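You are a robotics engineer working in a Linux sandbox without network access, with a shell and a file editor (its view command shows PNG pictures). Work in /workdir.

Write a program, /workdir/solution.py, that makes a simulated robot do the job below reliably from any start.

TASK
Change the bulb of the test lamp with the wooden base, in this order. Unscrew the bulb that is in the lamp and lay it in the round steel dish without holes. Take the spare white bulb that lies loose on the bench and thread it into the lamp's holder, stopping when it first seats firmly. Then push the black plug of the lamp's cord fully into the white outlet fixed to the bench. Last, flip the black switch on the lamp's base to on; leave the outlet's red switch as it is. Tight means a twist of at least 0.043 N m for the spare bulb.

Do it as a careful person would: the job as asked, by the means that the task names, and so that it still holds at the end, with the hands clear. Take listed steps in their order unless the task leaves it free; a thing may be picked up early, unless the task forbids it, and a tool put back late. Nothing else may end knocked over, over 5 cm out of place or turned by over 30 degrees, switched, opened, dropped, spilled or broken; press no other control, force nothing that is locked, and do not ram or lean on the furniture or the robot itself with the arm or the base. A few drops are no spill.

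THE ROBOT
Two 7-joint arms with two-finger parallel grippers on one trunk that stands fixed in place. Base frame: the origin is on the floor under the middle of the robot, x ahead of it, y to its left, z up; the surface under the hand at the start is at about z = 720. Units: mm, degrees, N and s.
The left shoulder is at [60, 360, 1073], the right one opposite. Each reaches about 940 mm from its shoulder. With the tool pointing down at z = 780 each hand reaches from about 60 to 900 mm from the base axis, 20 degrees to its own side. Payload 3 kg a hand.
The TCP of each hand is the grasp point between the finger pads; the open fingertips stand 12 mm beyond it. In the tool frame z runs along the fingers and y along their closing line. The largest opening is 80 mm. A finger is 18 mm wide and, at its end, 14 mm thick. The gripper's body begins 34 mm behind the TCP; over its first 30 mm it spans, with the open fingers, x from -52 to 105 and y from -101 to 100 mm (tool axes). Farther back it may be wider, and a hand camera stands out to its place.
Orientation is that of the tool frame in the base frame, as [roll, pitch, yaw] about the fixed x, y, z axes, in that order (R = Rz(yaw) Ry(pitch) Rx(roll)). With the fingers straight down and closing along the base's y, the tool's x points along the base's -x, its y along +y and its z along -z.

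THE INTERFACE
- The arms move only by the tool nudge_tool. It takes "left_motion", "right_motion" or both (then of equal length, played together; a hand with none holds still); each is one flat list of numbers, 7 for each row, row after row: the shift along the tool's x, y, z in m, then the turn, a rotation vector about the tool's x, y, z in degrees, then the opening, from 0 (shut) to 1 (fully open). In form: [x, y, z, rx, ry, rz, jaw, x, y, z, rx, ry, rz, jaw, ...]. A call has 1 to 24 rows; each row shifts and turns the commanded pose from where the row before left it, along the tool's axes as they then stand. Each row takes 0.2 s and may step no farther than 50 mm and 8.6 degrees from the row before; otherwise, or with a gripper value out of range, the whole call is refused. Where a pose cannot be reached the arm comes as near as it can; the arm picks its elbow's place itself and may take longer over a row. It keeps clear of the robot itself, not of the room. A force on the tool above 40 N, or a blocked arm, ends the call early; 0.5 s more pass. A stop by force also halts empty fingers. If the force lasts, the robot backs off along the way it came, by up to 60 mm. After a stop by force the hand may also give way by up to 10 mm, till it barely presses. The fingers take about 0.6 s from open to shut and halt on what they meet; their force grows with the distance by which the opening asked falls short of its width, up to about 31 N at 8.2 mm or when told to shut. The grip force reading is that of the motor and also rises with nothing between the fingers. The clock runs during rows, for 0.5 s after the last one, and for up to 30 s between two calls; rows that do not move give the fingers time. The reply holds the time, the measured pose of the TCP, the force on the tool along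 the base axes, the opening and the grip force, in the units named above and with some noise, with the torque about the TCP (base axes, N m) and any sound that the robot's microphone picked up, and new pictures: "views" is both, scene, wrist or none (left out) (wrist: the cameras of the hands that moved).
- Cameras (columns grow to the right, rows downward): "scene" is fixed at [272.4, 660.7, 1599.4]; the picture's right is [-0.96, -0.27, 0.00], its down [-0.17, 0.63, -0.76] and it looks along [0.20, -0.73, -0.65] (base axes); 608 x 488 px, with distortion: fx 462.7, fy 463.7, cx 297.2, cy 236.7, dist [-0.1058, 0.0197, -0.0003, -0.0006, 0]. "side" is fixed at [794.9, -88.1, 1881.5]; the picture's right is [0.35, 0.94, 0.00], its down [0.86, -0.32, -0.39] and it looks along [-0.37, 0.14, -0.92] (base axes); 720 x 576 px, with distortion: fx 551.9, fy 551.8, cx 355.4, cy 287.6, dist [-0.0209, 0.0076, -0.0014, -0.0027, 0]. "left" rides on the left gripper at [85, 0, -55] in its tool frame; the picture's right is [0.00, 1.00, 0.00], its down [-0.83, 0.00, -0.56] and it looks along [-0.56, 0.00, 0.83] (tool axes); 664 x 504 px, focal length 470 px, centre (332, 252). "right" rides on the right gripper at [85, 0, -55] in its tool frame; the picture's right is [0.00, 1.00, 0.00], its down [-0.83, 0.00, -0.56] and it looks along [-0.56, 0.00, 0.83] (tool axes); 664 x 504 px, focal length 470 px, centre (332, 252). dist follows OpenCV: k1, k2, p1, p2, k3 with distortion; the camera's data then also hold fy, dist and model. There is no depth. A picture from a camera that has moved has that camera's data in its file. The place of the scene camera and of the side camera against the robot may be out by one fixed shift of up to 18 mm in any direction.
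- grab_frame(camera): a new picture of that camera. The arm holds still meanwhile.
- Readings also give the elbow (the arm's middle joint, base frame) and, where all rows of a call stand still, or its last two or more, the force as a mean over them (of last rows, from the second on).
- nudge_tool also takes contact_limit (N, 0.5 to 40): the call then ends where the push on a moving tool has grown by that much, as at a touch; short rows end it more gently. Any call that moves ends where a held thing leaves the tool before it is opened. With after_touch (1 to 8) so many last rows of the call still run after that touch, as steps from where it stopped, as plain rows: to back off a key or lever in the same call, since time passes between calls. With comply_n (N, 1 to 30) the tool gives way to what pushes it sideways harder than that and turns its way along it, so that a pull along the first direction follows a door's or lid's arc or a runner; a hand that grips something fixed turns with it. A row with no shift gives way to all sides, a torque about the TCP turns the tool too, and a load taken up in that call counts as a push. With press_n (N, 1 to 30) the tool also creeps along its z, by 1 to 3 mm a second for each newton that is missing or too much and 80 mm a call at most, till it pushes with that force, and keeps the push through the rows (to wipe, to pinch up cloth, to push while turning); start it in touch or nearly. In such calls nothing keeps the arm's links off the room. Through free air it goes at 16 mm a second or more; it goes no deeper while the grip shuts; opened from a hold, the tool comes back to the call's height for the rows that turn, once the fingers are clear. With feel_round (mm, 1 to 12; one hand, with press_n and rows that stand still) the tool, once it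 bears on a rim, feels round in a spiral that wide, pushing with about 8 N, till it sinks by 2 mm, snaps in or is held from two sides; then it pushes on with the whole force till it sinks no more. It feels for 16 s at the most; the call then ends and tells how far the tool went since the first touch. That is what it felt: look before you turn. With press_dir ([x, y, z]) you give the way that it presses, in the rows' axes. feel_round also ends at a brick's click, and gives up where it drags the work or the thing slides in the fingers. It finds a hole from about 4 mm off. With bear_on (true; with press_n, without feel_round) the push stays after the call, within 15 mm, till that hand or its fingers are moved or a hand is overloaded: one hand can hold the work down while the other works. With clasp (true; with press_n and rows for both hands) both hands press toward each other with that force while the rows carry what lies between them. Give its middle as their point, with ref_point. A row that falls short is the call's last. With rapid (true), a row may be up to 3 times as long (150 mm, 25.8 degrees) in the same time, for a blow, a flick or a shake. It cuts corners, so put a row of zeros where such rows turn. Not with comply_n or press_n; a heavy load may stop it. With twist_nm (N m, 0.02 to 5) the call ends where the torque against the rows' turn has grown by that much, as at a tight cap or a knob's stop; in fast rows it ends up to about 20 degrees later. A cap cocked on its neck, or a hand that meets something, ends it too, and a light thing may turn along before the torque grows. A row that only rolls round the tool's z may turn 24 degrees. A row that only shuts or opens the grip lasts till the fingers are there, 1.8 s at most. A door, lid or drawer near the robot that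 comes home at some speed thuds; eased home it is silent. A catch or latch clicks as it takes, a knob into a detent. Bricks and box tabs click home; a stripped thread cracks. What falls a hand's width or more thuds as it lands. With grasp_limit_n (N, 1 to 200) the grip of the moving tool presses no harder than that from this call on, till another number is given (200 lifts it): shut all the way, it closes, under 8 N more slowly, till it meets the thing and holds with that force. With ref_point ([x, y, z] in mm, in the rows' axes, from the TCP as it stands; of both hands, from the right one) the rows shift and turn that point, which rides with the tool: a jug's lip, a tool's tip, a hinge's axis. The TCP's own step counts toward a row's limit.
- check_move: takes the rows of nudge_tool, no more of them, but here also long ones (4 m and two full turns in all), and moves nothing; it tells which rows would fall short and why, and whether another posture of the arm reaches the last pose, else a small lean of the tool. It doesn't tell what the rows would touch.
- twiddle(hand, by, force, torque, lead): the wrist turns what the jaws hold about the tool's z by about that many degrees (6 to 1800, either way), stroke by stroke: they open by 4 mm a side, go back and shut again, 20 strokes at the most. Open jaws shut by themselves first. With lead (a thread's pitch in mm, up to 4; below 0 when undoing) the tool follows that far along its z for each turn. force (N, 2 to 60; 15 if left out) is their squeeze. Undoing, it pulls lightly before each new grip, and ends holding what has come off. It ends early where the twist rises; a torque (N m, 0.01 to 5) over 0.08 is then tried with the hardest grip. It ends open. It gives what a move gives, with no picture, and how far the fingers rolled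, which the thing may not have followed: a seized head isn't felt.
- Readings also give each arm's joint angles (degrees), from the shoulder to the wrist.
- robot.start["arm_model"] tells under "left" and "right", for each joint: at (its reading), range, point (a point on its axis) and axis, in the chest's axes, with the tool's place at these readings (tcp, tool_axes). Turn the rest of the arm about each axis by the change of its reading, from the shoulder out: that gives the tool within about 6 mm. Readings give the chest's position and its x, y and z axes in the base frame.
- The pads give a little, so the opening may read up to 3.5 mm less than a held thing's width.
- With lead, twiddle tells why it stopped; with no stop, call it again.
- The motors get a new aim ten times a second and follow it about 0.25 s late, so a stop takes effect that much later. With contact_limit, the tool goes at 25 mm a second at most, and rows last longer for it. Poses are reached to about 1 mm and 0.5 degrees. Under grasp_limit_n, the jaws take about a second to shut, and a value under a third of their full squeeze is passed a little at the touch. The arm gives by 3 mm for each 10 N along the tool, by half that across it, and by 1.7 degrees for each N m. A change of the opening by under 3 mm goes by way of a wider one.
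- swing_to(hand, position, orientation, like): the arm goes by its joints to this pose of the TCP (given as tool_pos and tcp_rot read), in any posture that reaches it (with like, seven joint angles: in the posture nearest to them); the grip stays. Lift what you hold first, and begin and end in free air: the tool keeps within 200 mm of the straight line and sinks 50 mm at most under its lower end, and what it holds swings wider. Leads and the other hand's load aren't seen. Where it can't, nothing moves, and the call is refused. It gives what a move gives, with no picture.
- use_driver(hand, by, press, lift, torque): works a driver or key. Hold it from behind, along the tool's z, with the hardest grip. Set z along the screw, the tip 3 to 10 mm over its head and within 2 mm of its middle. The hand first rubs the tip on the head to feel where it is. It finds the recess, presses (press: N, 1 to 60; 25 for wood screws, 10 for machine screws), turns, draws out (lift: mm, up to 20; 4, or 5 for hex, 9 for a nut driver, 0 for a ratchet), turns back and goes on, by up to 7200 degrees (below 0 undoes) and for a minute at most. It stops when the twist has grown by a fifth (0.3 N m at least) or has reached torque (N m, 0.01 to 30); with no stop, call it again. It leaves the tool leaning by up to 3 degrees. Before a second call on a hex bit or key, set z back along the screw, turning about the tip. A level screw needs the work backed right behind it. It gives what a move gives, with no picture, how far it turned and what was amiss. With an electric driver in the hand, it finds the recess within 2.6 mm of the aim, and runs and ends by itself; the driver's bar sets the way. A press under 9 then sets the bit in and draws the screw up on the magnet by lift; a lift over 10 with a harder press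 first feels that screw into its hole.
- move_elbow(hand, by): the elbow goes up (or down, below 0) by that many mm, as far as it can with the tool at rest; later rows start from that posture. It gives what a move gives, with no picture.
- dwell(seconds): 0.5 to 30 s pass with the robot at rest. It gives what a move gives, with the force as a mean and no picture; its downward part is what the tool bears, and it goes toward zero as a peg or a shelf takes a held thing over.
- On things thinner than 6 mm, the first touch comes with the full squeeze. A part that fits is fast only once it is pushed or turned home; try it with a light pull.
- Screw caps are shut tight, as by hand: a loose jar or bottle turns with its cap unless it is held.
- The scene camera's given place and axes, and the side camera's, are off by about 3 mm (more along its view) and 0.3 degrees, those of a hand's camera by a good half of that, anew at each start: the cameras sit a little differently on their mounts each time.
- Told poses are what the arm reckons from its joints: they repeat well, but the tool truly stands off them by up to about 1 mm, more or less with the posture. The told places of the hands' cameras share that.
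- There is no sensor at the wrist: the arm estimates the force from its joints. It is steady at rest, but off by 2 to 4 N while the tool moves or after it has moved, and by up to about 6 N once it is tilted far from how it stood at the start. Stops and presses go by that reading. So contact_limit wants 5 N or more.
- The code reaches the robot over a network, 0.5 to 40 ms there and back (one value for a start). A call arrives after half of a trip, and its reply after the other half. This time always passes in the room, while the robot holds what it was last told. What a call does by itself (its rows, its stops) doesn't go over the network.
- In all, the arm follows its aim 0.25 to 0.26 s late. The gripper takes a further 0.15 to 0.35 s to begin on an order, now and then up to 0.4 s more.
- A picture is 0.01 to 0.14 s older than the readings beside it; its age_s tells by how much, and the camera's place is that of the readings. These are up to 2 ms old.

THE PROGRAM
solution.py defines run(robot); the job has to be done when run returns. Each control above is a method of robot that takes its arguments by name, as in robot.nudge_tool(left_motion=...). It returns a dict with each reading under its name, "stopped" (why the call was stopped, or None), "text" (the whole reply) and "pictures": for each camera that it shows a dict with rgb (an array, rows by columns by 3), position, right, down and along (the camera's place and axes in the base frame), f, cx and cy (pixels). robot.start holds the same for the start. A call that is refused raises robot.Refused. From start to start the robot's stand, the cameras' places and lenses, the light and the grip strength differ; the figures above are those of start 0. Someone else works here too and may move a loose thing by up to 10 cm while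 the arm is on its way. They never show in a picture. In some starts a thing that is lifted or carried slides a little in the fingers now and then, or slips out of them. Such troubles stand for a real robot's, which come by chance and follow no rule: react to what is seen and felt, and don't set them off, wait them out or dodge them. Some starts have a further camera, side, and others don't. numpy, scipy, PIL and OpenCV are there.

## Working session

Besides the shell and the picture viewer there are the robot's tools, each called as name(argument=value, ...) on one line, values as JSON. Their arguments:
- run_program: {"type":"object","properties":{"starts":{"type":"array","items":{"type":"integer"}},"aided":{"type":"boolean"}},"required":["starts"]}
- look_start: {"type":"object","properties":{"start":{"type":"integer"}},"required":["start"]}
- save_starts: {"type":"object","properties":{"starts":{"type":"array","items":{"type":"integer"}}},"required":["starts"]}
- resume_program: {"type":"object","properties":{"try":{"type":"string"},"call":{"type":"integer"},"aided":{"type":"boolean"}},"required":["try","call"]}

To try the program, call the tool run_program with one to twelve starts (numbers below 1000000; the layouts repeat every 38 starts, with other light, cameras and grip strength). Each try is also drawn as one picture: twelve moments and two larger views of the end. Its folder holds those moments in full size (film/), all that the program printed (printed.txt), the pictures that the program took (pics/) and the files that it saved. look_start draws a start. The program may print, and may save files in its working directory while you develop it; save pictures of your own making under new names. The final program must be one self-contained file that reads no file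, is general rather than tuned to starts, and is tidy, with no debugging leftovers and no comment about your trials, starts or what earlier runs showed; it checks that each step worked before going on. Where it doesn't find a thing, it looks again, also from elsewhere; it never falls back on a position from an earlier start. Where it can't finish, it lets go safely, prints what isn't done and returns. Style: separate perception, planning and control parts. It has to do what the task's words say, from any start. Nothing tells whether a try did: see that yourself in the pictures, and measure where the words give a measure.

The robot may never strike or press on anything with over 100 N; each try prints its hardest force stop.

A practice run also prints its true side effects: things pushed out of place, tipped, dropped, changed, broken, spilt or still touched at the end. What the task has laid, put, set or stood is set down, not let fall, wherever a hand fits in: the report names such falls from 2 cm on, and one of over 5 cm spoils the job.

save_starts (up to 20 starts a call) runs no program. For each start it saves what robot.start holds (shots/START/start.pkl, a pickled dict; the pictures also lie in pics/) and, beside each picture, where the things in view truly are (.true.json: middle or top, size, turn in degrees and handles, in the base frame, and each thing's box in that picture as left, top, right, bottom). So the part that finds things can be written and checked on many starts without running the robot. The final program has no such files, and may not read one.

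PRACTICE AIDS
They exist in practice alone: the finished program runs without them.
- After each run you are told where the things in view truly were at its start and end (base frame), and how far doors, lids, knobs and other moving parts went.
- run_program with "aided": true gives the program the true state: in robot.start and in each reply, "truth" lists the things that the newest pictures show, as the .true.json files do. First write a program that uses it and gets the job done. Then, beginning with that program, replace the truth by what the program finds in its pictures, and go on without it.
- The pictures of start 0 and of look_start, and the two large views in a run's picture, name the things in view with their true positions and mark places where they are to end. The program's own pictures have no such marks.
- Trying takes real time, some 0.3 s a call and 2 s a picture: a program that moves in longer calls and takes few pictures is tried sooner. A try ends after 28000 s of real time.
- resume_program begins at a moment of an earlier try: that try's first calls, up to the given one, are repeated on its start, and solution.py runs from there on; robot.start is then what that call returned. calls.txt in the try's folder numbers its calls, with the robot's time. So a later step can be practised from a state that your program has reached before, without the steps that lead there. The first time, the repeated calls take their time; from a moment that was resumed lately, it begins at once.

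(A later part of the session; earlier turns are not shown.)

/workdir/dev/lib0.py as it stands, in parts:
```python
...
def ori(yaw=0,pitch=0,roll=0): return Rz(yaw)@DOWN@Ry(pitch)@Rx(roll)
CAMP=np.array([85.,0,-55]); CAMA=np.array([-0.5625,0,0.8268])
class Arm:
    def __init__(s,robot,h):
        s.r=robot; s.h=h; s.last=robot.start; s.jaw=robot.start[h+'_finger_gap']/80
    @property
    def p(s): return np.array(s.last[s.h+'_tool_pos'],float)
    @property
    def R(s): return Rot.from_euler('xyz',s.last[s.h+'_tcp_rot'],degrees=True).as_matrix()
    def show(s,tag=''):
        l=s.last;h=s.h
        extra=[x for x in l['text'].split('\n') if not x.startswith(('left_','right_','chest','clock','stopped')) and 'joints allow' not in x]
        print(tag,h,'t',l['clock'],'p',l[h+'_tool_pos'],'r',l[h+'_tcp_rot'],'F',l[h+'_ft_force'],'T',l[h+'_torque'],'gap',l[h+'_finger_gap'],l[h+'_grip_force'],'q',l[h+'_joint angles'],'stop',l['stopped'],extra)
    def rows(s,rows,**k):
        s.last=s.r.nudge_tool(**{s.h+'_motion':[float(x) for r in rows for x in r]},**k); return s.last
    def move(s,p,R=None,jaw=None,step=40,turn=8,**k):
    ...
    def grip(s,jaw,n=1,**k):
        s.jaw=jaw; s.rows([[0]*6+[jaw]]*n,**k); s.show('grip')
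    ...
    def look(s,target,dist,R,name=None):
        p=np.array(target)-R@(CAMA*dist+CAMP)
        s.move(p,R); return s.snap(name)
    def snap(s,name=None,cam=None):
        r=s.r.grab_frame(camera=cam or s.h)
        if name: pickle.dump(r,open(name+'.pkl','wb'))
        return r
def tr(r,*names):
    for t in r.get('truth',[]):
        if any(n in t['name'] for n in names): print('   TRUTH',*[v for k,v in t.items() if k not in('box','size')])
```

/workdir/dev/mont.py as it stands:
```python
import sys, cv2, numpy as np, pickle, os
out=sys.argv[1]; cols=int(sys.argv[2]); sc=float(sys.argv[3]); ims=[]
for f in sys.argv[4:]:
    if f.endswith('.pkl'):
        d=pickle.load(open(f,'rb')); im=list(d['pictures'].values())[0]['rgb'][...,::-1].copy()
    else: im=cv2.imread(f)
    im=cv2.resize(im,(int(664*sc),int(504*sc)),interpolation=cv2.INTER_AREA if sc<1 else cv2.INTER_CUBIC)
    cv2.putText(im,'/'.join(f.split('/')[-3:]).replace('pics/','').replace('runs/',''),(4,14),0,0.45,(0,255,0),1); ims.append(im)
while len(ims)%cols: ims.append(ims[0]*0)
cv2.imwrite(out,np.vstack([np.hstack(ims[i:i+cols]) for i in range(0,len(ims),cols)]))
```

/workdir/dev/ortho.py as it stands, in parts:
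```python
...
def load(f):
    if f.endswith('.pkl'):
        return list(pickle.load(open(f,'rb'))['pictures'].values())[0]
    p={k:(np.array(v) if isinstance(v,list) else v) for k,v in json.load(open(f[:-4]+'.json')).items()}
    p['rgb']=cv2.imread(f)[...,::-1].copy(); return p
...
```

```bash
cd /workdir; cd runs/005_start0; head -28 printed.txt | sed 's/ q \[[^]]*\]//; s/ T \[[^]]*\]//' | cut -c1-230; python3 ../../dev/mont.py /tmp/a.png 3 0.7 l1.pkl l2.pkl l4.pkl l5.pkl r6.pkl r7.pkl r8.pkl l9.pkl l10_1.pkl
```

```text
move err [0.  0.4 2.8] 0.2 right t 57.6 p [699.1, -132.2, 839.2] r [179.9, -0.3, 55.1] F [0.2, -0.1, -0.9] gap 57.7 13.0 stop stopped in row 4 (right hand): the force on the tool changed by as much as was asked; the commanded pose
   TRUTH test lamp [694.0, -130.0, 751.0] -91.0 0 [720.0, 782.0]
   TRUTH lamp bulb [699.0, -130.0, 817.0] 99.0 0 [768.0, 867.0]
grip right t 58.8 p [699.1, -132.2, 839.2] r [179.9, -0.2, 55.1] F [0.2, -0.2, -0.6] gap 79.7 0.0 stop None []
   TRUTH test lamp [694.0, -130.0, 751.0] -91.0 0 [720.0, 782.0]
   TRUTH lamp bulb [699.0, -130.0, 817.0] 99.0 0 [768.0, 867.0]
move err [ 0.1 -1.3  0.4] 0.4 right t 62.3 p [699.6, -131.3, 839.4] r [-179.9, 0.4, -60.1] F [1.0, 0.6, 0.5] gap 79.7 0.0 stop None []
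move err [-0.3  0.4  0. ] 0.2 right t 66.0 p [699.2, -129.6, 839.0] r [-179.9, -0.1, -179.9] F [1.2, 0.0, -0.8] gap 79.7 0.0 stop None []
move err [ 0.3 -0.6  0.3] 0.2 right t 67.7 p [697.7, -130.6, 838.4] r [179.8, 44.8, 179.9] F [0.9, -2.2, -1.4] gap 79.7 0.1 stop None []
grip right t 69.7 p [697.6, -130.3, 838.5] r [-179.9, 44.9, 180.0] F [1.1, -3.7, 0.6] gap 58.0 14.9 stop None []
   TRUTH test lamp [694.0, -129.0, 751.0] -91.0 0 [720.0, 783.0]
   TRUTH lamp bulb [699.0, -129.0, 818.0] 100.0 0 [768.0, 867.0]
move err [-0.3  0.  -0.2] 0.1 right t 71.2 p [697.3, -130.3, 888.3] r [180.0, 44.9, 180.0] F [-0.6, -0.7, -3.5] gap 58.0 15.4 stop None []
   TRUTH test lamp [694.0, -128.0, 751.0] -91.0 0 [720.0, 782.0]
   TRUTH lamp bulb [699.0, -129.0, 868.0] 100.0 0 [818.0, 917.0]
move err [-0.1  0.5  0.5] 0.1 left t 74.0 p [549.9, 400.5, 1050.5] r [180.0, 0.0, 90.1] F [0.4, 0.2, -1.4] gap 80.0 0.1 stop None []
move err [ 0.3  0.1 -0.4] 0.2 left t 75.3 p [480.3, 390.5, 924.7] r [179.9, 25.1, 90.1] F [1.4, -0.3, -1.8] gap 80.0 0.0 stop None []
move err [-0.9 -0.3 -0.7] 0.1 right t 78.0 p [497.1, 189.7, 849.3] r [-179.9, -22.0, 180.0] F [1.2, -1.4, 1.6] gap 57.4 13.4 stop None []
move err [ 1.  -0.2 -0.1] 0.2 right t 79.1 p [499.0, 189.8, 774.9] r [-179.8, -21.9, 179.9] F [1.2, 0.4, 0.4] gap 57.4 12.7 stop None []
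   TRUTH lamp bulb [479.0, 190.0, 765.0] 95.0 69 [715.0, 815.0]
   TRUTH parts dish [480.0, 190.0, 734.0] -90.0
   TRUTH steel parts dish [480.0, 190.0, 741.0] -90.0 0 [720.0, 762.0]
move err [ 1.   0.1 21.6] 0.2 right t 81.0 p [499.0, 190.1, 766.6] r [-179.8, -21.9, 179.9] F [1.6, 0.8, 2.3] gap 57.4 12.9 stop stopped in row 7 (right hand): the force on the tool changed by as much as was asked; the commanded p
   TRUTH lamp bulb [478.0, 190.0, 759.0] 95.0 77 [714.0, 803.0]
   TRUTH parts dish [480.0, 190.0, 734.0] -90.0
   TRUTH steel parts dish [480.0, 190.0, 741.0] -90.0 0 [720.0, 762.0]
grip right t 82.2 p [498.7, 190.3, 766.5] r [179.9, -21.9, -179.9] F [2.3, 1.1, 1.6] gap 70.4 0.0 stop None []
move err [-0.3 -0.3  0.4] 0.1 right t 83.8 p [498.4, 190.0, 866.9] r [179.9, -21.9, 180.0] F [-1.1, -1.9, 0.9] gap 70.4 0.2 stop None []
```

View /tmp/a.png

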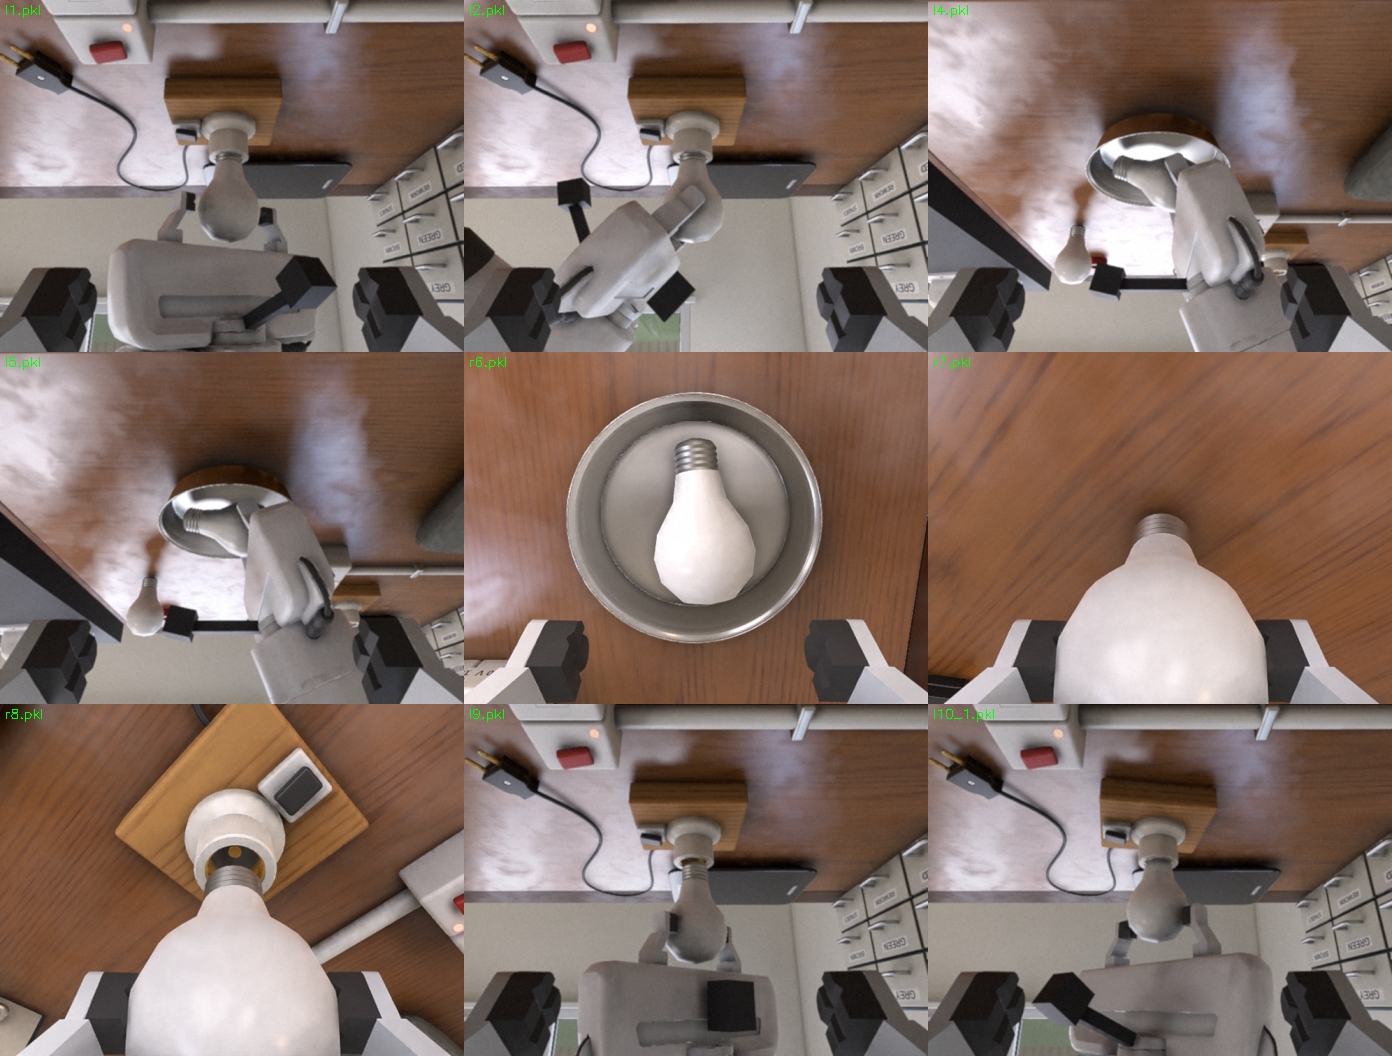

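```bash
cd /workdir; tail -12 runs/005_start0/calls.txt
python3 - <<'E'
import re
s=open('dev/lib0.py').read()
s=s.replace("""print(tag,h,'t',l['clock'],'p',l[h+'_tool_pos'],'r',l[h+'_tcp_rot'],'F',l[h+'_ft_force'],'T',l[h+'_torque'],'gap',l[h+'_finger_gap'],l[h+'_grip_force'],'q',l[h+'_joint angles'],'stop',l['stopped'],extra)""",
"""if s.verbose or l['stopped'] or extra: print(tag,h[0],l['clock'],l[h+'_tool_pos'],l[h+'_tcp_rot'],'F',l[h+'_ft_force'],'T',l[h+'_torque'],'g',l[h+'_finger_gap'],l[h+'_grip_force'],np.round(l[h+'_joint angles']).astype(int) if s.verbose>1 else '',(l['stopped'] or '')[:110],extra or '')""")
s=s.replace("class Arm:\n","class Arm:\n    verbose=1\n")
open('dev/lib0.py','w').write(s)
E
cat dev/lib0.py > solution.py; cat >> solution.py <<'E'
def run(robot):
    a=Arm(robot,'right'); b=Arm(robot,'left')
    a.jaw=0
    a.grip(0,grasp_limit_n=25)
    for off in [(0,0),(0,1.5),(-1.5,0),(2,2),(-2,2),(0,-4)]:
        print('OFFSET',off)
        c=np.array([699+off[0],-129+off[1],856])
        a.verbose=0
        a.move(c+[0,0,6],ori(45),step=5); a.move(c,ori(45),step=3)
        a.verbose=1; a.show()
        r=a.rows([[0]*7]*4,press_n=6,feel_round=5,views='wrist'); a.show('feel'); tr(r,'spare','test')
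        a.verbose=0
        a.move([*a.p[:2],862],step=4)
E
```

```text
39 92.2 s nudge_tool
40 92.2 s grab_frame
41 94.0 s nudge_tool
42 96.5 s nudge_tool
43 98.1 s nudge_tool
44 98.1 s grab_frame
45 100.1 s nudge_tool
46 100.1 s grab_frame
47 129.2 s twiddle
48 129.2 s grab_frame
49 158.6 s twiddle
50 158.7 s grab_frame
```

resume_program(try="005_start0", call=43, aided=true)

```text
start 0: the program ran to its end; ended at 227 s after 25 calls; force stops 0; side effects: spare bulb a is still touched; picture: runs/006_start0/film.png
truly, at the start (base frame, mm): test lamp middle [695.0, -130.0, 751.0], turned -90.0 degrees; lamp bulb middle [700.0, -130.0, 812.0], turned -90.0 degrees; parts dish top [480.0, 190.0, 734.0], turned -90.0 degrees; black lamp plug middle [535.0, -59.0, 727.0], turned -150.0 degrees; bench outlet middle [907.0, 19.0, 927.0], turned -90.0 degrees; lamp switch middle [656.0, -130.0, 755.0], turned to -12.0 degrees (shut -12.0, open 12.0)
truly, at the end (base frame, mm): test lamp middle [687.0, -132.0, 751.0], turned -92.0 degrees; lamp bulb middle [476.0, 192.0, 758.0], turned 93.0 degrees; parts dish top [480.0, 190.0, 734.0], turned -90.0 degrees; black lamp plug middle [535.0, -59.0, 727.0], turned -150.0 degrees; bench outlet middle [907.0, 19.0, 927.0], turned -90.0 degrees; lamp switch middle [649.0, -131.0, 755.0], turned to -12.0 degrees (shut -12.0, open 12.0); spare bulb middle [699.0, -135.0, 839.0], turned -95.0 degrees; outlet switch middle [621.0, -2.0, 759.0], turned to 12.0 degrees (shut -12.0, open 12.0); lamp cord middle [581.0, -276.0, 723.0]; kitchen scale middle [770.0, -340.0, 729.0], turned -90.0 degrees; kitchen scale tare button middle [684.0, -395.0, 739.0], slid to -0.0 (shut 0.0, open 2.0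); steel parts dish middle [480.0, 190.0, 741.0], turned -90.0 degrees; black-plug drawer middle [1042.0, -168.0, 879.0], slid to 0.0 (shut 0.0, open 117.0); blue-plug drawer middle [1042.0, -168.0, 813.0], slid to 0.0 (shut 0.0, open 117.0); passed-goods drawer middle [1042.0, -168.0, 747.0], slid to 0.0 (shut 0.0, open 117.0); grey-plug drawer middle [1042.0, -280.0, 879.0], slid to 0.0 (shut 0.0, open 117.0)
truly, parts that move: lamp switch turns from -12 (shut) to 12 (open) degrees: -12 at the start, -12 to -12 on the way, -12 at the end; outlet switch turns from -12 (shut) to 12 (open) degrees: 12 at the start, 12 to 12 on the way, 12 at the end; kitchen scale tare button slides from 0 (shut) to 2 (open) mm: -0 at the start, -0 to -0 on the way, -0 at the end; blue-plug drawer slides from 0 (shut) to 117 (open) mm: 0 at the start, 0 to 0 on the way, 0 at the end; black-plug drawer slides from 0 (shut) to 117 (open) mm: 0 at the start, 0 to 0 on the way, 0 at the end; passed-goods drawer slides from 0 (shut) to 117 (open) mm: 0 at the start, 0 to 0 on the way, 0 at the end; green-plug drawer slides from 0 (shut) to 117 (open) mm: 0 at the start, 0 to 0 on the way, 0 at the end; grey-plug drawer slides from 0 (shut) to 117 (open) mm: 0 at the start, 0 to 0 on the way, 0 at the end
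.22] g 57.7 24.1   
feel r 121.1 [704.5, -131.9, 837.4] [-179.9, 0.0, -135.2] F [0.2, 2.5, 5.4] T [0.1, 0.03, -0.05] g 57.7 23.4   ['the right tool went since the first touch: [5.3, -2.9, 0.0]']
   TRUTH test lamp [699.0, -131.0, 751.0] -91.0 0 [720.0, 782.0]
   TRUTH spare bulb [704.0, -131.0, 817.0] -91.0 0 [768.0, 867.0]
OFFSET (0, 1.5)
 r 124.9 [698.8, -127.6, 856.0] [-179.9, -0.1, -134.7] F [1.1, -1.4, -3.0] T [0.16, -0.19, -0.1] g 57.7 24.5   
feel r 143.4 [704.1, -130.2, 838.0] [179.8, 0.2, -134.7] F [0.5, 2.2, 1.0] T [0.12, -0.03, -0.05] g 57.7 23.5   ['the right tool went since the first touch: [4.5, -2.8, 0.3]']
   TRUTH test lamp [699.0, -129.0, 751.0] -92.0 0 [720.0, 782.0]
   TRUTH spare bulb [704.0, -129.0, 818.0] -90.0 0 [768.0, 867.0]
OFFSET (-1.5, 0)
 r 147.1 [697.6, -129.0, 856.5] [-179.9, -0.2, -135.3] F [0.9, 0.2, -0.2] T [0.16, 0.09, 0.01] g 57.7 23.5   
feel r 164.6 [703.6, -130.2, 851.3] [180.0, 0.2, -135.2] F [0.5, 1.8, 4.9] T [0.3, -0.04, -0.11] g 57.4 23.5   ['the right tool went since the first touch: [5.3, -1.5, -0.4]']
   TRUTH test lamp [698.0, -130.0, 751.0] -91.0 0 [720.0, 782.0]
   TRUTH spare bulb [702.0, -130.0, 831.0] -92.0 4 [779.0, 883.0]
OFFSET (2, 2)
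 r 167.9 [701.4, -125.8, 855.8] [-179.8, -0.3, -134.8] F [3.1, -0.5, -0.8] T [0.18, 0.08, -0.03] g 57.4 23.0   
feel r 185.2 [696.3, -128.6, 851.1] [-179.6, -0.2, -135.4] F [1.5, -4.3, 6.0] T [0.29, -0.06, -0.09] g 57.4 23.1   ['the right tool went since the first touch: [-5.4, -1.6, -0.7]']
   TRUTH test lamp [692.0, -127.0, 751.0] -91.0 0 [720.0, 782.0]
   TRUTH spare bulb [695.0, -128.0, 831.0] -93.0 2 [780.0, 882.0]
OFFSET (-2, 2)
 r 188.1 [696.3, -126.7, 855.9] [179.9, 0.1, -134.9] F [2.6, -1.3, -0.7] T [0.4, 0.11, 0.02] g 57.4 22.9   
feel r 205.4 [695.8, -121.4, 849.3] [-179.8, 0.3, -134.8] F [1.7, -0.2, 5.3] T [0.16, 0.09, -0.14] g 57.0 22.0   ['the right tool went since the first touch: [-0.7, 5.1, -2.0]']
   TRUTH test lamp [683.0, -125.0, 751.0] -92.0 0 [720.0, 782.0]
   TRUTH spare bulb [693.0, -122.0, 830.0] -94.0 10 [774.0, 885.0]
OFFSET (0, -4)
 r 208.8 [699.3, -133.5, 855.9] [179.9, -0.1, -134.8] F [-1.2, -0.9, 0.6] T [0.1, -0.34, -0.11] g 57.0 22.5   
feel r 226.2 [704.0, -130.6, 850.1] [179.8, 0.4, -134.9] F [-0.1, 3.9, 6.6] T [0.24, -0.1, -0.08] g 56.7 21.5   ['the right tool went since the first touch: [4.8, 2.7, -2.2]']
   TRUTH test lamp [687.0, -132.0, 751.0] -92.0 0 [720.0, 782.0]
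   TRUTH spare bulb [699.0, -132.0, 831.0] -95.0 16 [772.0, 889.0]
```

```bash
cd /workdir; cat >> dev/lib0.py <<'E'
def T(r,name): return [t for t in r['truth'] if t['name']==name][0]
def holder(r):
    t=T(r,'test lamp'); y=np.radians(t['yaw']+90); return np.array(t['centre'][:2])+5*np.array([np.cos(y),np.sin(y)])
E
cat dev/lib0.py > solution.py; cat >> solution.py <<'E'
def run(robot):
    a=Arm(robot,'right'); b=Arm(robot,'left')
    a.jaw=0
    a.grip(0,grasp_limit_n=25)
    for off in [(0,0),(1,0),(0,2),(-2,0),(0,-3),(3,0),(0,4),(-5,0)]:
        h=holder(a.snap())
        print('OFFSET',off,h)
        c=np.array([*(h+off),856])
        a.verbose=0
        a.move(c+[0,0,6],ori(45),step=5); a.move(c,ori(45),step=3)
        print(a.p)
        a.verbose=1
        r=a.move(a.p-[0,0,24],step=1.5,contact_limit=7,views='wrist'); tr(r,'spare','test')
        a.verbose=0
        a.move([*a.p[:2],862],step=4)
E
```

```text
(no output)
```

resume_program(try="005_start0", call=43, aided=true)

```text
start 0: the program ran to its end; ended at 143 s after 41 calls; force stops 0; side effects: spare bulb a is still touched; picture: runs/007_start0/film.png
truly, at the start (base frame, mm): test lamp middle [695.0, -130.0, 751.0], turned -90.0 degrees; lamp bulb middle [700.0, -130.0, 812.0], turned -90.0 degrees; parts dish top [480.0, 190.0, 734.0], turned -90.0 degrees; black lamp plug middle [535.0, -59.0, 727.0], turned -150.0 degrees; bench outlet middle [907.0, 19.0, 927.0], turned -90.0 degrees; lamp switch middle [656.0, -130.0, 755.0], turned to -12.0 degrees (shut -12.0, open 12.0)
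truly, at the end (base frame, mm): test lamp middle [694.0, -128.0, 751.0], turned -91.0 degrees; lamp bulb middle [476.0, 192.0, 758.0], turned 93.0 degrees; parts dish top [480.0, 190.0, 734.0], turned -90.0 degrees; black lamp plug middle [535.0, -59.0, 727.0], turned -150.0 degrees; bench outlet middle [907.0, 19.0, 927.0], turned -90.0 degrees; lamp switch middle [656.0, -128.0, 755.0], turned to -12.0 degrees (shut -12.0, open 12.0); spare bulb middle [692.0, -127.0, 841.0], turned -90.0 degrees; outlet switch middle [621.0, -2.0, 759.0], turned to 12.0 degrees (shut -12.0, open 12.0); lamp cord middle [583.0, -275.0, 723.0]; kitchen scale middle [770.0, -340.0, 729.0], turned -90.0 degrees; kitchen scale tare button middle [684.0, -395.0, 739.0], slid to -0.0 (shut 0.0, open 2.0); steel parts dish middle [480.0, 190.0, 741.0], turned -90.0 degrees; black-plug drawer middle [1042.0, -168.0, 879.0], slid to 0.0 (shut 0.0, open 117.0); blue-plug drawer middle [1042.0, -168.0, 813.0], slid to 0.0 (shut 0.0, open 117.0); passed-goods drawer middle [1042.0, -168.0, 747.0], slid to 0.0 (shut 0.0, open 117.0); grey seat cushion middle [922.0, 332.0, 741.0]
truly, parts that move: lamp switch turns from -12 (shut) to 12 (open) degrees: -12 at the start, -12 to -12 on the way, -12 at the end; outlet switch turns from -12 (shut) to 12 (open) degrees: 12 at the start, 12 to 12 on the way, 12 at the end; kitchen scale tare button slides from 0 (shut) to 2 (open) mm: -0 at the start, -0 to -0 on the way, -0 at the end; black-plug drawer slides from 0 (shut) to 117 (open) mm: 0 at the start, 0 to 0 on the way, 0 at the end; blue-plug drawer slides from 0 (shut) to 117 (open) mm: 0 at the start, 0 to 0 on the way, 0 at the end; passed-goods drawer slides from 0 (shut) to 117 (open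) mm: 0 at the start, 0 to 0 on the way, 0 at the end; grey-plug drawer slides from 0 (shut) to 117 (open) mm: 0 at the start, 0 to 0 on the way, 0 at the end; green-plug drawer slides from 0 (shut) to 117 (open) mm: 0 at the start, 0 to 0 on the way, 0 at the end
] g 57.7 24.1  stopped in row 7 (right hand): the force on the tool changed by as much as was asked; the commanded pose now l 
   TRUTH test lamp [694.0, -128.0, 751.0] -91.0 0 [720.0, 782.0]
   TRUTH spare bulb [699.0, -126.0, 832.0] -90.0 1 [781.0, 882.0]
OFFSET (-2, 0) [ 698.99923848 -128.08726203]
[ 697.  -128.7  856. ]
move err [ 0.9  0.3 19.6] 0.1 r 119.4 [697.9, -128.4, 851.6] [-179.9, 0.1, -134.8] F [0.1, -0.5, 1.0] T [0.25, -0.13, -0.04] g 57.7 24.7  stopped in row 7 (right hand): the force on the tool changed by as much as was asked; the commanded pose now l 
   TRUTH test lamp [694.0, -128.0, 751.0] -91.0 0 [720.0, 782.0]
   TRUTH spare bulb [697.0, -128.0, 831.0] -90.0 2 [781.0, 882.0]
OFFSET (0, -3) [ 698.99923848 -128.08726203]
[ 699.  -130.8  855.6]
move err [ 0.6  0.5 19.9] 0.0 r 124.3 [699.6, -130.3, 851.5] [-179.9, -0.3, -134.9] F [1.3, -0.8, 0.8] T [0.13, -0.04, -0.21] g 57.7 23.6  stopped in row 8 (right hand): the force on the tool changed by as much as was asked; the commanded pose now l 
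   TRUTH test lamp [694.0, -128.0, 751.0] -91.0 0 [720.0, 782.0]
   TRUTH spare bulb [698.0, -130.0, 831.0] -90.0 3 [780.0, 883.0]
OFFSET (3, 0) [ 698.99923848 -128.08726203]
[ 701.2 -127.8  856.1]
move err [ 0.9 -0.1  6.4] 0.0 r 131.0 [702.1, -127.9, 838.5] [179.9, 0.4, -135.4] F [0.2, 0.3, -0.3] T [0.14, -0.23, -0.15] g 57.7 23.3  stopped in row 16 (right hand): the force on the tool changed by as much as was asked; the commanded pose now  
   TRUTH test lamp [694.0, -128.0, 751.0] -91.0 0 [720.0, 782.0]
   TRUTH spare bulb [701.0, -127.0, 818.0] -91.0 3 [767.0, 870.0]
OFFSET (0, 4) [ 698.99923848 -128.08726203]
[ 698.7 -123.8  856.2]
move err [ 0.2 -0.1 20.1] 0.1 r 136.5 [698.9, -123.9, 852.3] [-179.8, -0.3, -134.9] F [1.8, 0.2, 1.5] T [0.15, 0.06, -0.13] g 57.7 23.8  stopped in row 7 (right hand): the force on the tool changed by as much as was asked; the commanded pose now l 
   TRUTH test lamp [694.0, -128.0, 751.0] -91.0 0 [720.0, 782.0]
   TRUTH spare bulb [698.0, -123.0, 832.0] -90.0 3 [780.0, 884.0]
OFFSET (-5, 0) [ 698.99923848 -128.08726203]
[ 693.2 -127.8  855.7]
move err [ 0.8  0.4 20.3] 0.2 r 141.6 [694.0, -127.4, 852.0] [-179.9, 0.1, -135.2] F [1.2, -0.5, -0.2] T [0.24, -0.2, -0.02] g 57.7 24.0  stopped in row 7 (right hand): the force on the tool changed by as much as was asked; the commanded pose now l 
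   TRUTH test lamp [694.0, -128.0, 751.0] -91.0 0 [720.0, 782.0]
   TRUTH spare bulb [692.0, -127.0, 832.0] -90.0 4 [780.0, 884.0]
```

```bash
cd /workdir; head -22 runs/007_start0/printed.txt | cut -c1-170
```

```text
grip r 100.6 [700.0, -129.6, 859.4] [-179.9, 0.1, -134.9] F [0.5, -0.3, -1.2] T [0.1, -0.14, -0.25] g 57.7 24.3   
OFFSET (0, 0) [ 698.99923848 -128.08726203]
[ 698.5 -127.7  856.5]
move err [ 0.7  0.4 19.3] 0.0 r 104.5 [699.2, -127.3, 851.8] [-179.9, 0.1, -134.9] F [0.7, 0.1, -0.6] T [0.04, -0.11, -0.29] g 57.7 24.0  stopped in row 8 (right hand): t
   TRUTH test lamp [694.0, -128.0, 751.0] -91.0 0 [720.0, 782.0]
   TRUTH spare bulb [699.0, -126.0, 832.0] -90.0 1 [782.0, 881.0]
OFFSET (1, 0) [ 698.99923848 -128.08726203]
[ 700.3 -127.7  855.8]
move err [ 0.5  0.3 20.1] 0.0 r 109.5 [700.8, -127.4, 851.9] [-179.9, 0.1, -134.9] F [1.4, 0.8, 1.3] T [-0.06, -0.07, -0.13] g 57.7 24.1  stopped in row 7 (right hand): t
   TRUTH test lamp [694.0, -128.0, 751.0] -91.0 0 [720.0, 782.0]
   TRUTH spare bulb [700.0, -127.0, 832.0] -90.0 1 [782.0, 882.0]
OFFSET (0, 2) [ 698.99923848 -128.08726203]
[ 699.5 -126.8  856.5]
move err [ 0.1  0.  19.4] 0.1 r 114.3 [699.6, -126.8, 851.9] [-180.0, 0.1, -134.9] F [-0.1, -0.4, 0.4] T [0.2, -0.11, -0.06] g 57.7 24.1  stopped in row 7 (right hand): t
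   TRUTH test lamp [694.0, -128.0, 751.0] -91.0 0 [720.0, 782.0]
   TRUTH spare bulb [699.0, -126.0, 832.0] -90.0 1 [781.0, 882.0]
OFFSET (-2, 0) [ 698.99923848 -128.08726203]
[ 697.  -128.7  856. ]
move err [ 0.9  0.3 19.6] 0.1 r 119.4 [697.9, -128.4, 851.6] [-179.9, 0.1, -134.8] F [0.1, -0.5, 1.0] T [0.25, -0.13, -0.04] g 57.7 24.7  stopped in row 7 (right hand): t
   TRUTH test lamp [694.0, -128.0, 751.0] -91.0 0 [720.0, 782.0]
   TRUTH spare bulb [697.0, -128.0, 831.0] -90.0 2 [781.0, 882.0]
OFFSET (0, -3) [ 698.99923848 -128.08726203]
```

```bash
cd /workdir; cat > /tmp/s.py <<'E'
import pickle, numpy as np, cv2
from scipy.spatial.transform import Rotation as Rot
np.set_printoptions(precision=2,suppress=True,linewidth=200)
ref={}
crops=[]
for s in range(16):
    d=pickle.load(open(f'shots/{s}/start.pkl','rb'))
    for h in ['right']:
        p=d['pictures'][h]; R=Rot.from_euler('xyz',d[h+'_tcp_rot'],degrees=True).as_matrix()
        o=R.T@(p['position']-d[h+'_tool_pos']); A=R.T@np.array([p['right'],p['down'],p['along']]).T
        a=np.radians(34.2); N=np.array([[0,1,0],[-np.cos(a),0,-np.sin(a)],[-np.sin(a),0,np.cos(a)]]).T
        rv=Rot.from_matrix(N.T@A).as_rotvec(degrees=True)
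        g=cv2.GaussianBlur(cv2.cvtColor(p['rgb'],cv2.COLOR_RGB2GRAY).astype(np.float32),(0,0),1)
        out=[]
        for k,(x0,x1) in enumerate([(30,130),(540,640)]):
            if k not in ref: ref[k]=g[420:490,x0:x1]
            m=cv2.matchTemplate(g[400:504,x0-20:x1+20],ref[k],cv2.TM_CCOEFF_NORMED); _,v,_,l=cv2.minMaxLoc(m); out+=[l[0]-20,l[1]-20,round(v,2)]
        print(s,h,o,rv,out)
        crops.append(p['rgb'][360:,:,::-1])
cv2.imwrite('/tmp/a.png',np.vstack([np.hstack(crops[i:i+2]) for i in range(0,10,2)]))
E
python3 /tmp/s.py
```

```text
0 right [ 85.29  -1.2  -53.95] [-0.04  0.01  0.12] [0, 0, 1.0, 0, 0, 1.0]
1 right [ 84.3   0.6 -54.1] [-0.01  0.05  0.1 ] [-12, 6, 0.99, 2, 7, 1.0]
2 right [ 83.9   -0.35 -54.  ] [-0.08 -0.11 -0.03] [1, 1, 1.0, 2, 3, 1.0]
3 right [ 84.6  -0.8 -54.4] [-0.01 -0.05 -0.01] [-9, 6, 1.0, 4, 8, 1.0]
4 right [ 84.2  -0.6 -54.1] [-0.01 -0.06 -0.04] [-13, 4, 0.99, -4, 5, 1.0]
5 right [ 84.7  -0.8 -54.2] [ 0.05 -0.04 -0.06] [-5, -8, 0.99, -13, -7, 1.0]
6 right [ 84.2  -0.7 -53.8] [ 0.14  0.04 -0.01] [2, -14, 1.0, -12, -13, 1.0]
7 right [ 86.1   0.5 -54.1] [-0.06  0.03  0.04] [-11, 6, 0.99, 12, 7, 0.99]
8 right [ 85.1  -0.6 -54.5] [ 0.    0.04 -0.04] [-1, -8, 1.0, 1, -7, 1.0]
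9 right [ 85.39   1.1  -54.15] [-0.07 -0.11 -0.05] [-2, -3, 1.0, -7, 0, 1.0]
10 right [ 83.81  -0.35 -54.45] [0.04 0.02 0.02] [-16, 6, 0.99, 20, 9, 0.99]
11 right [ 84.3   -0.15 -54.4 ] [0.05 0.04 0.  ] [0, 4, 0.99, 6, 4, 1.0]
12 right [ 84.49   0.5  -54.15] [-0.12  0.01 -0.06] [-7, -3, 1.0, -8, -2, 1.0]
13 right [ 84.5  -1.  -54. ] [ 0.04 -0.06  0.04] [3, -2, 0.99, 20, -1, 1.0]
14 right [ 85.6  -1.  -54.1] [-0.04 -0.06  0.01] [-1, -6, 1.0, 3, -5, 1.0]
15 right [ 85.6   0.9 -54.5] [-0.05  0.09  0.04] [-5, -1, 1.0, -4, 0, 1.0]
```

View /tmp/a.png

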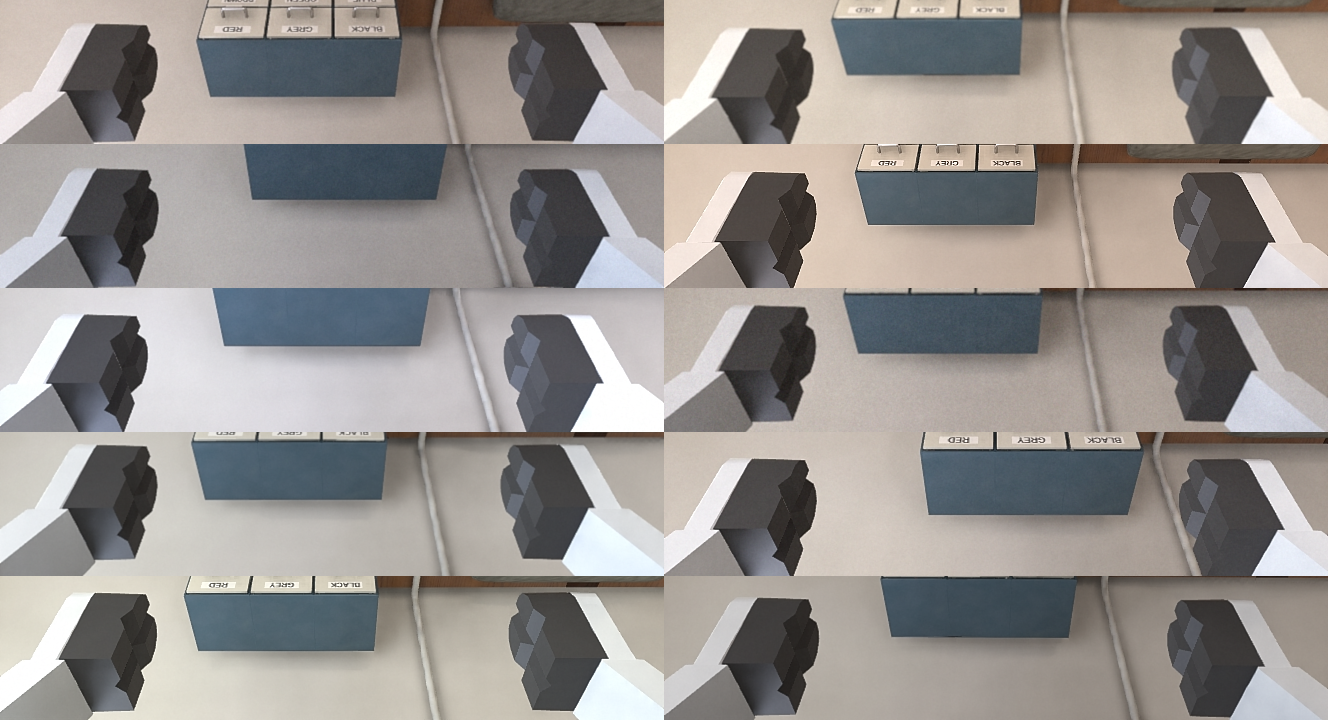

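```bash
cd /workdir; cat dev/lib0.py > solution.py; cat >> solution.py <<'E'
def run(robot):
    a=Arm(robot,'right'); b=Arm(robot,'left'); b.verbose=0; a.verbose=2
    a.move(a.p+[0,0,100],jaw=1)
    b.move([600,300,1000],ori(-90,-35))
    b.look([620,50,775],250,ori(-90,-25))
    a.move([535,-59,900],ori(-60))
    d=np.array([np.cos(np.radians(120)),np.sin(np.radians(120)),0])
    g=np.array([535,-59,736.5])-6.5*d
    R=ori(-60,45)
    a.move(g+[0,0,50],R,jaw=0.7); a.snap('r0')
    a.move(g+[0,0,20],R,step=10)
    a.move(g,R,step=3,contact_limit=6)
    a.grip(0,grasp_limit_n=200)
    tr(a.snap('r1'),'plug'); b.snap('l1')
    a.move(g+[0,0,90],R,step=15)
    R=ori(0,-45)
    a.move([620,50,830],R,turn=6)
    a.move([620,50,800],R,step=10)
    r=a.snap('r2'); tr(r,'plug'); b.snap('l2')
    c=T(r,'black lamp plug')['centre']
    a.move(a.p+[620-c[0],50-c[1],-7],step=3)
    tr(a.snap('r3'),'plug'); b.snap('l3')
    a.move(a.p+[0,0,-26],step=1.5,contact_limit=12)
    tr(a.snap('r4'),'plug'); b.snap('l4')
E
```

```text
(no output)
```

resume_program(try="005_start0", call=49, aided=true)

```text
start 0: the program ran to its end; ended at 188 s after 23 calls; force stops 0; side effects: lamp plug is still touched; picture: runs/008_start0/film.png
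truly, at the start (base frame, mm): test lamp middle [695.0, -130.0, 751.0], turned -90.0 degrees; lamp bulb middle [700.0, -130.0, 812.0], turned -90.0 degrees; parts dish top [480.0, 190.0, 734.0], turned -90.0 degrees; black lamp plug middle [535.0, -59.0, 727.0], turned -150.0 degrees; bench outlet middle [907.0, 19.0, 927.0], turned -90.0 degrees; lamp switch middle [656.0, -130.0, 755.0], turned to -12.0 degrees (shut -12.0, open 12.0)
truly, at the end (base frame, mm): test lamp middle [694.0, -127.0, 751.0], turned -131.0 degrees; lamp bulb middle [476.0, 192.0, 758.0], turned 93.0 degrees; parts dish top [480.0, 190.0, 734.0], turned -90.0 degrees; black lamp plug middle [620.0, 50.0, 770.0], turned -90.0 degrees; bench outlet middle [907.0, 19.0, 927.0], turned -90.0 degrees; lamp switch middle [664.0, -102.0, 755.0], turned to -12.0 degrees (shut -12.0, open 12.0); outlet switch middle [621.0, -2.0, 759.0], turned to 12.0 degrees (shut -12.0, open 12.0); lamp cord middle [546.0, -109.0, 747.0]; steel parts dish middle [480.0, 190.0, 741.0], turned -90.0 degrees; spare bulb middle [697.0, -131.0, 812.0], turned 50.0 degrees; white plug middle [585.0, 492.0, 737.0], turned -82.0 degrees; grey seat cushion middle [922.0, 332.0, 741.0]; white plug middle [548.0, 500.0, 737.0], turned 85.0 degrees; white plug middle [624.0, 531.0, 747.0], turned -21.0 degrees; white plug middle [593.0, 537.0, 733.0], turned 150.0 degrees; insulating tape roll middle [340.0, -250.0, 729.0], turned -90.0 degrees
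truly, parts that move: lamp switch turns from -12 (shut) to 12 (open) degrees: -12 at the start, -12 to -12 on the way, -12 at the end; outlet switch turns from -12 (shut) to 12 (open) degrees: 12 at the start, 12 to 12 on the way, 12 at the end; kitchen scale tare button slides from 0 (shut) to 2 (open) mm: -0 at the start, -0 to -0 on the way, -0 at the end; black-plug drawer slides from 0 (shut) to 117 (open) mm: 0 at the start, 0 to 0 on the way, 0 at the end; blue-plug drawer slides from 0 (shut) to 117 (open) mm: 0 at the start, 0 to 0 on the way, 0 at the end; passed-goods drawer slides from 0 (shut) to 117 (open) mm: 0 at the start, 0 to 0 on the way, 0 at the end; grey-plug drawer slides from 0 (shut) to 117 (open) mm: 0 at the start, 0 to 0 on the way, 0 at the end; green-plug drawer slides from 0 (shut) to 117 (open) mm: 0 at the start, 0 to 0 on the way, 0 at the end
0.4 r 173.8 [538.5, -63.7, 736.4] [-180.0, -45.3, 119.8] F [-0.5, -1.7, -0.4] T [0.28, -0.38, -0.19] g 56.1 0.0 [  9  45  13 111  51  48  37]  
grip r 175.0 [538.5, -63.7, 736.6] [-180.0, -45.3, 119.8] F [-0.2, -1.5, -0.4] T [0.25, -0.32, -0.16] g 27.3 31.4 [  9  45  13 111  51  48  37]  
   TRUTH black lamp plug [535.0, -59.0, 728.0] -150.0 90 [720.0, 735.0]
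   TRUTH white plug [585.0, 492.0, 737.0] -82.0 88 [724.0, 750.0]
   TRUTH white plug [548.0, 500.0, 737.0] 85.0 81 [722.0, 752.0]
move err [-0.5 -0.1  0.3] 0.4 r 176.8 [537.8, -64.7, 826.8] [-179.9, -44.7, 120.1] F [1.3, -1.2, -1.1] T [0.35, -0.25, -0.04] g 27.3 31.1 [  9  32  13 116  49  53  43]  
move err [1.2 0.1 0.1] 0.5 r 181.0 [621.2, 50.1, 830.1] [179.4, 44.8, 179.6] F [2.9, -3.8, -0.6] T [0.53, 0.02, -0.12] g 27.3 31.9 [ 83  55 -48 114  -9  -4  69]  
move err [-0.5  0.2 -0.4] 0.4 r 182.3 [619.5, 50.2, 799.6] [-179.6, 45.3, -179.7] F [2.6, -0.5, -1.3] T [-0.09, 0.2, -0.07] g 27.3 30.6 [ 83  60 -48 112  -7  -6  70]  
   TRUTH black lamp plug [627.0, 52.0, 795.0] -90.0 0 [768.0, 822.0]
   TRUTH white plug [585.0, 492.0, 737.0] -82.0 88 [724.0, 750.0]
   TRUTH white plug [548.0, 500.0, 737.0] 85.0 81 [722.0, 752.0]
   TRUTH white plug [624.0, 531.0, 747.0] -21.0 79 [734.0, 760.0]
   TRUTH white plug [593.0, 537.0, 733.0] 150.0 90 [725.0, 740.0]
   TRUTH white plug [528.0, 541.0, 733.0] -151.0 90 [725.0, 740.0]
move err [-0.5  0.  -0.3] 0.1 r 183.7 [612.0, 48.2, 792.3] [-179.5, 45.3, -179.7] F [1.2, -1.8, -1.3] T [0.08, 0.02, -0.04] g 27.3 30.8 [ 84  61 -48 113  -6  -7  71]  
   TRUTH black lamp plug [620.0, 50.0, 788.0] -90.0 0 [761.0, 815.0]
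   TRUTH white plug [585.0, 492.0, 737.0] -82.0 88 [724.0, 750.0]
   TRUTH white plug [548.0, 500.0, 737.0] 85.0 81 [722.0, 752.0]
   TRUTH white plug [624.0, 531.0, 747.0] -21.0 79 [734.0, 760.0]
   TRUTH white plug [593.0, 537.0, 733.0] 150.0 90 [725.0, 740.0]
move err [0.3 0.3 8.2] 0.1 r 187.9 [612.3, 48.5, 774.5] [-179.6, 45.3, -179.9] F [2.3, -1.3, -0.2] T [0.33, 0.08, -0.05] g 27.3 31.3 [ 84  64 -48 112  -5  -7  72] stopped in row 18 (right hand): the force on the tool changed by as much as was asked; the commanded pose now  
   TRUTH black lamp plug [620.0, 50.0, 770.0] -90.0 0 [743.0, 797.0]
   TRUTH white plug [585.0, 492.0, 737.0] -82.0 88 [724.0, 750.0]
   TRUTH white plug [548.0, 500.0, 737.0] 85.0 81 [722.0, 752.0]
   TRUTH white plug [624.0, 531.0, 747.0] -21.0 79 [734.0, 760.0]
   TRUTH white plug [593.0, 537.0, 733.0] 150.0 90 [725.0, 740.0]
```

```bash
cd /workdir; cd runs/008_start0; python3 ../../dev/mont.py /tmp/a.png 3 0.8 r0.pkl r1.pkl l1.pkl r2.pkl r3.pkl r4.pkl l2.pkl l3.pkl l4.pkl; tail -12 calls.txt
```

```text
61 175.1 s grab_frame
62 176.8 s nudge_tool
63 181.0 s nudge_tool
64 182.3 s nudge_tool
65 182.3 s grab_frame
66 182.4 s grab_frame
67 183.7 s nudge_tool
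68 183.8 s grab_frame
69 183.8 s grab_frame
70 187.9 s nudge_tool
71 187.9 s grab_frame
72 188.0 s grab_frame
```

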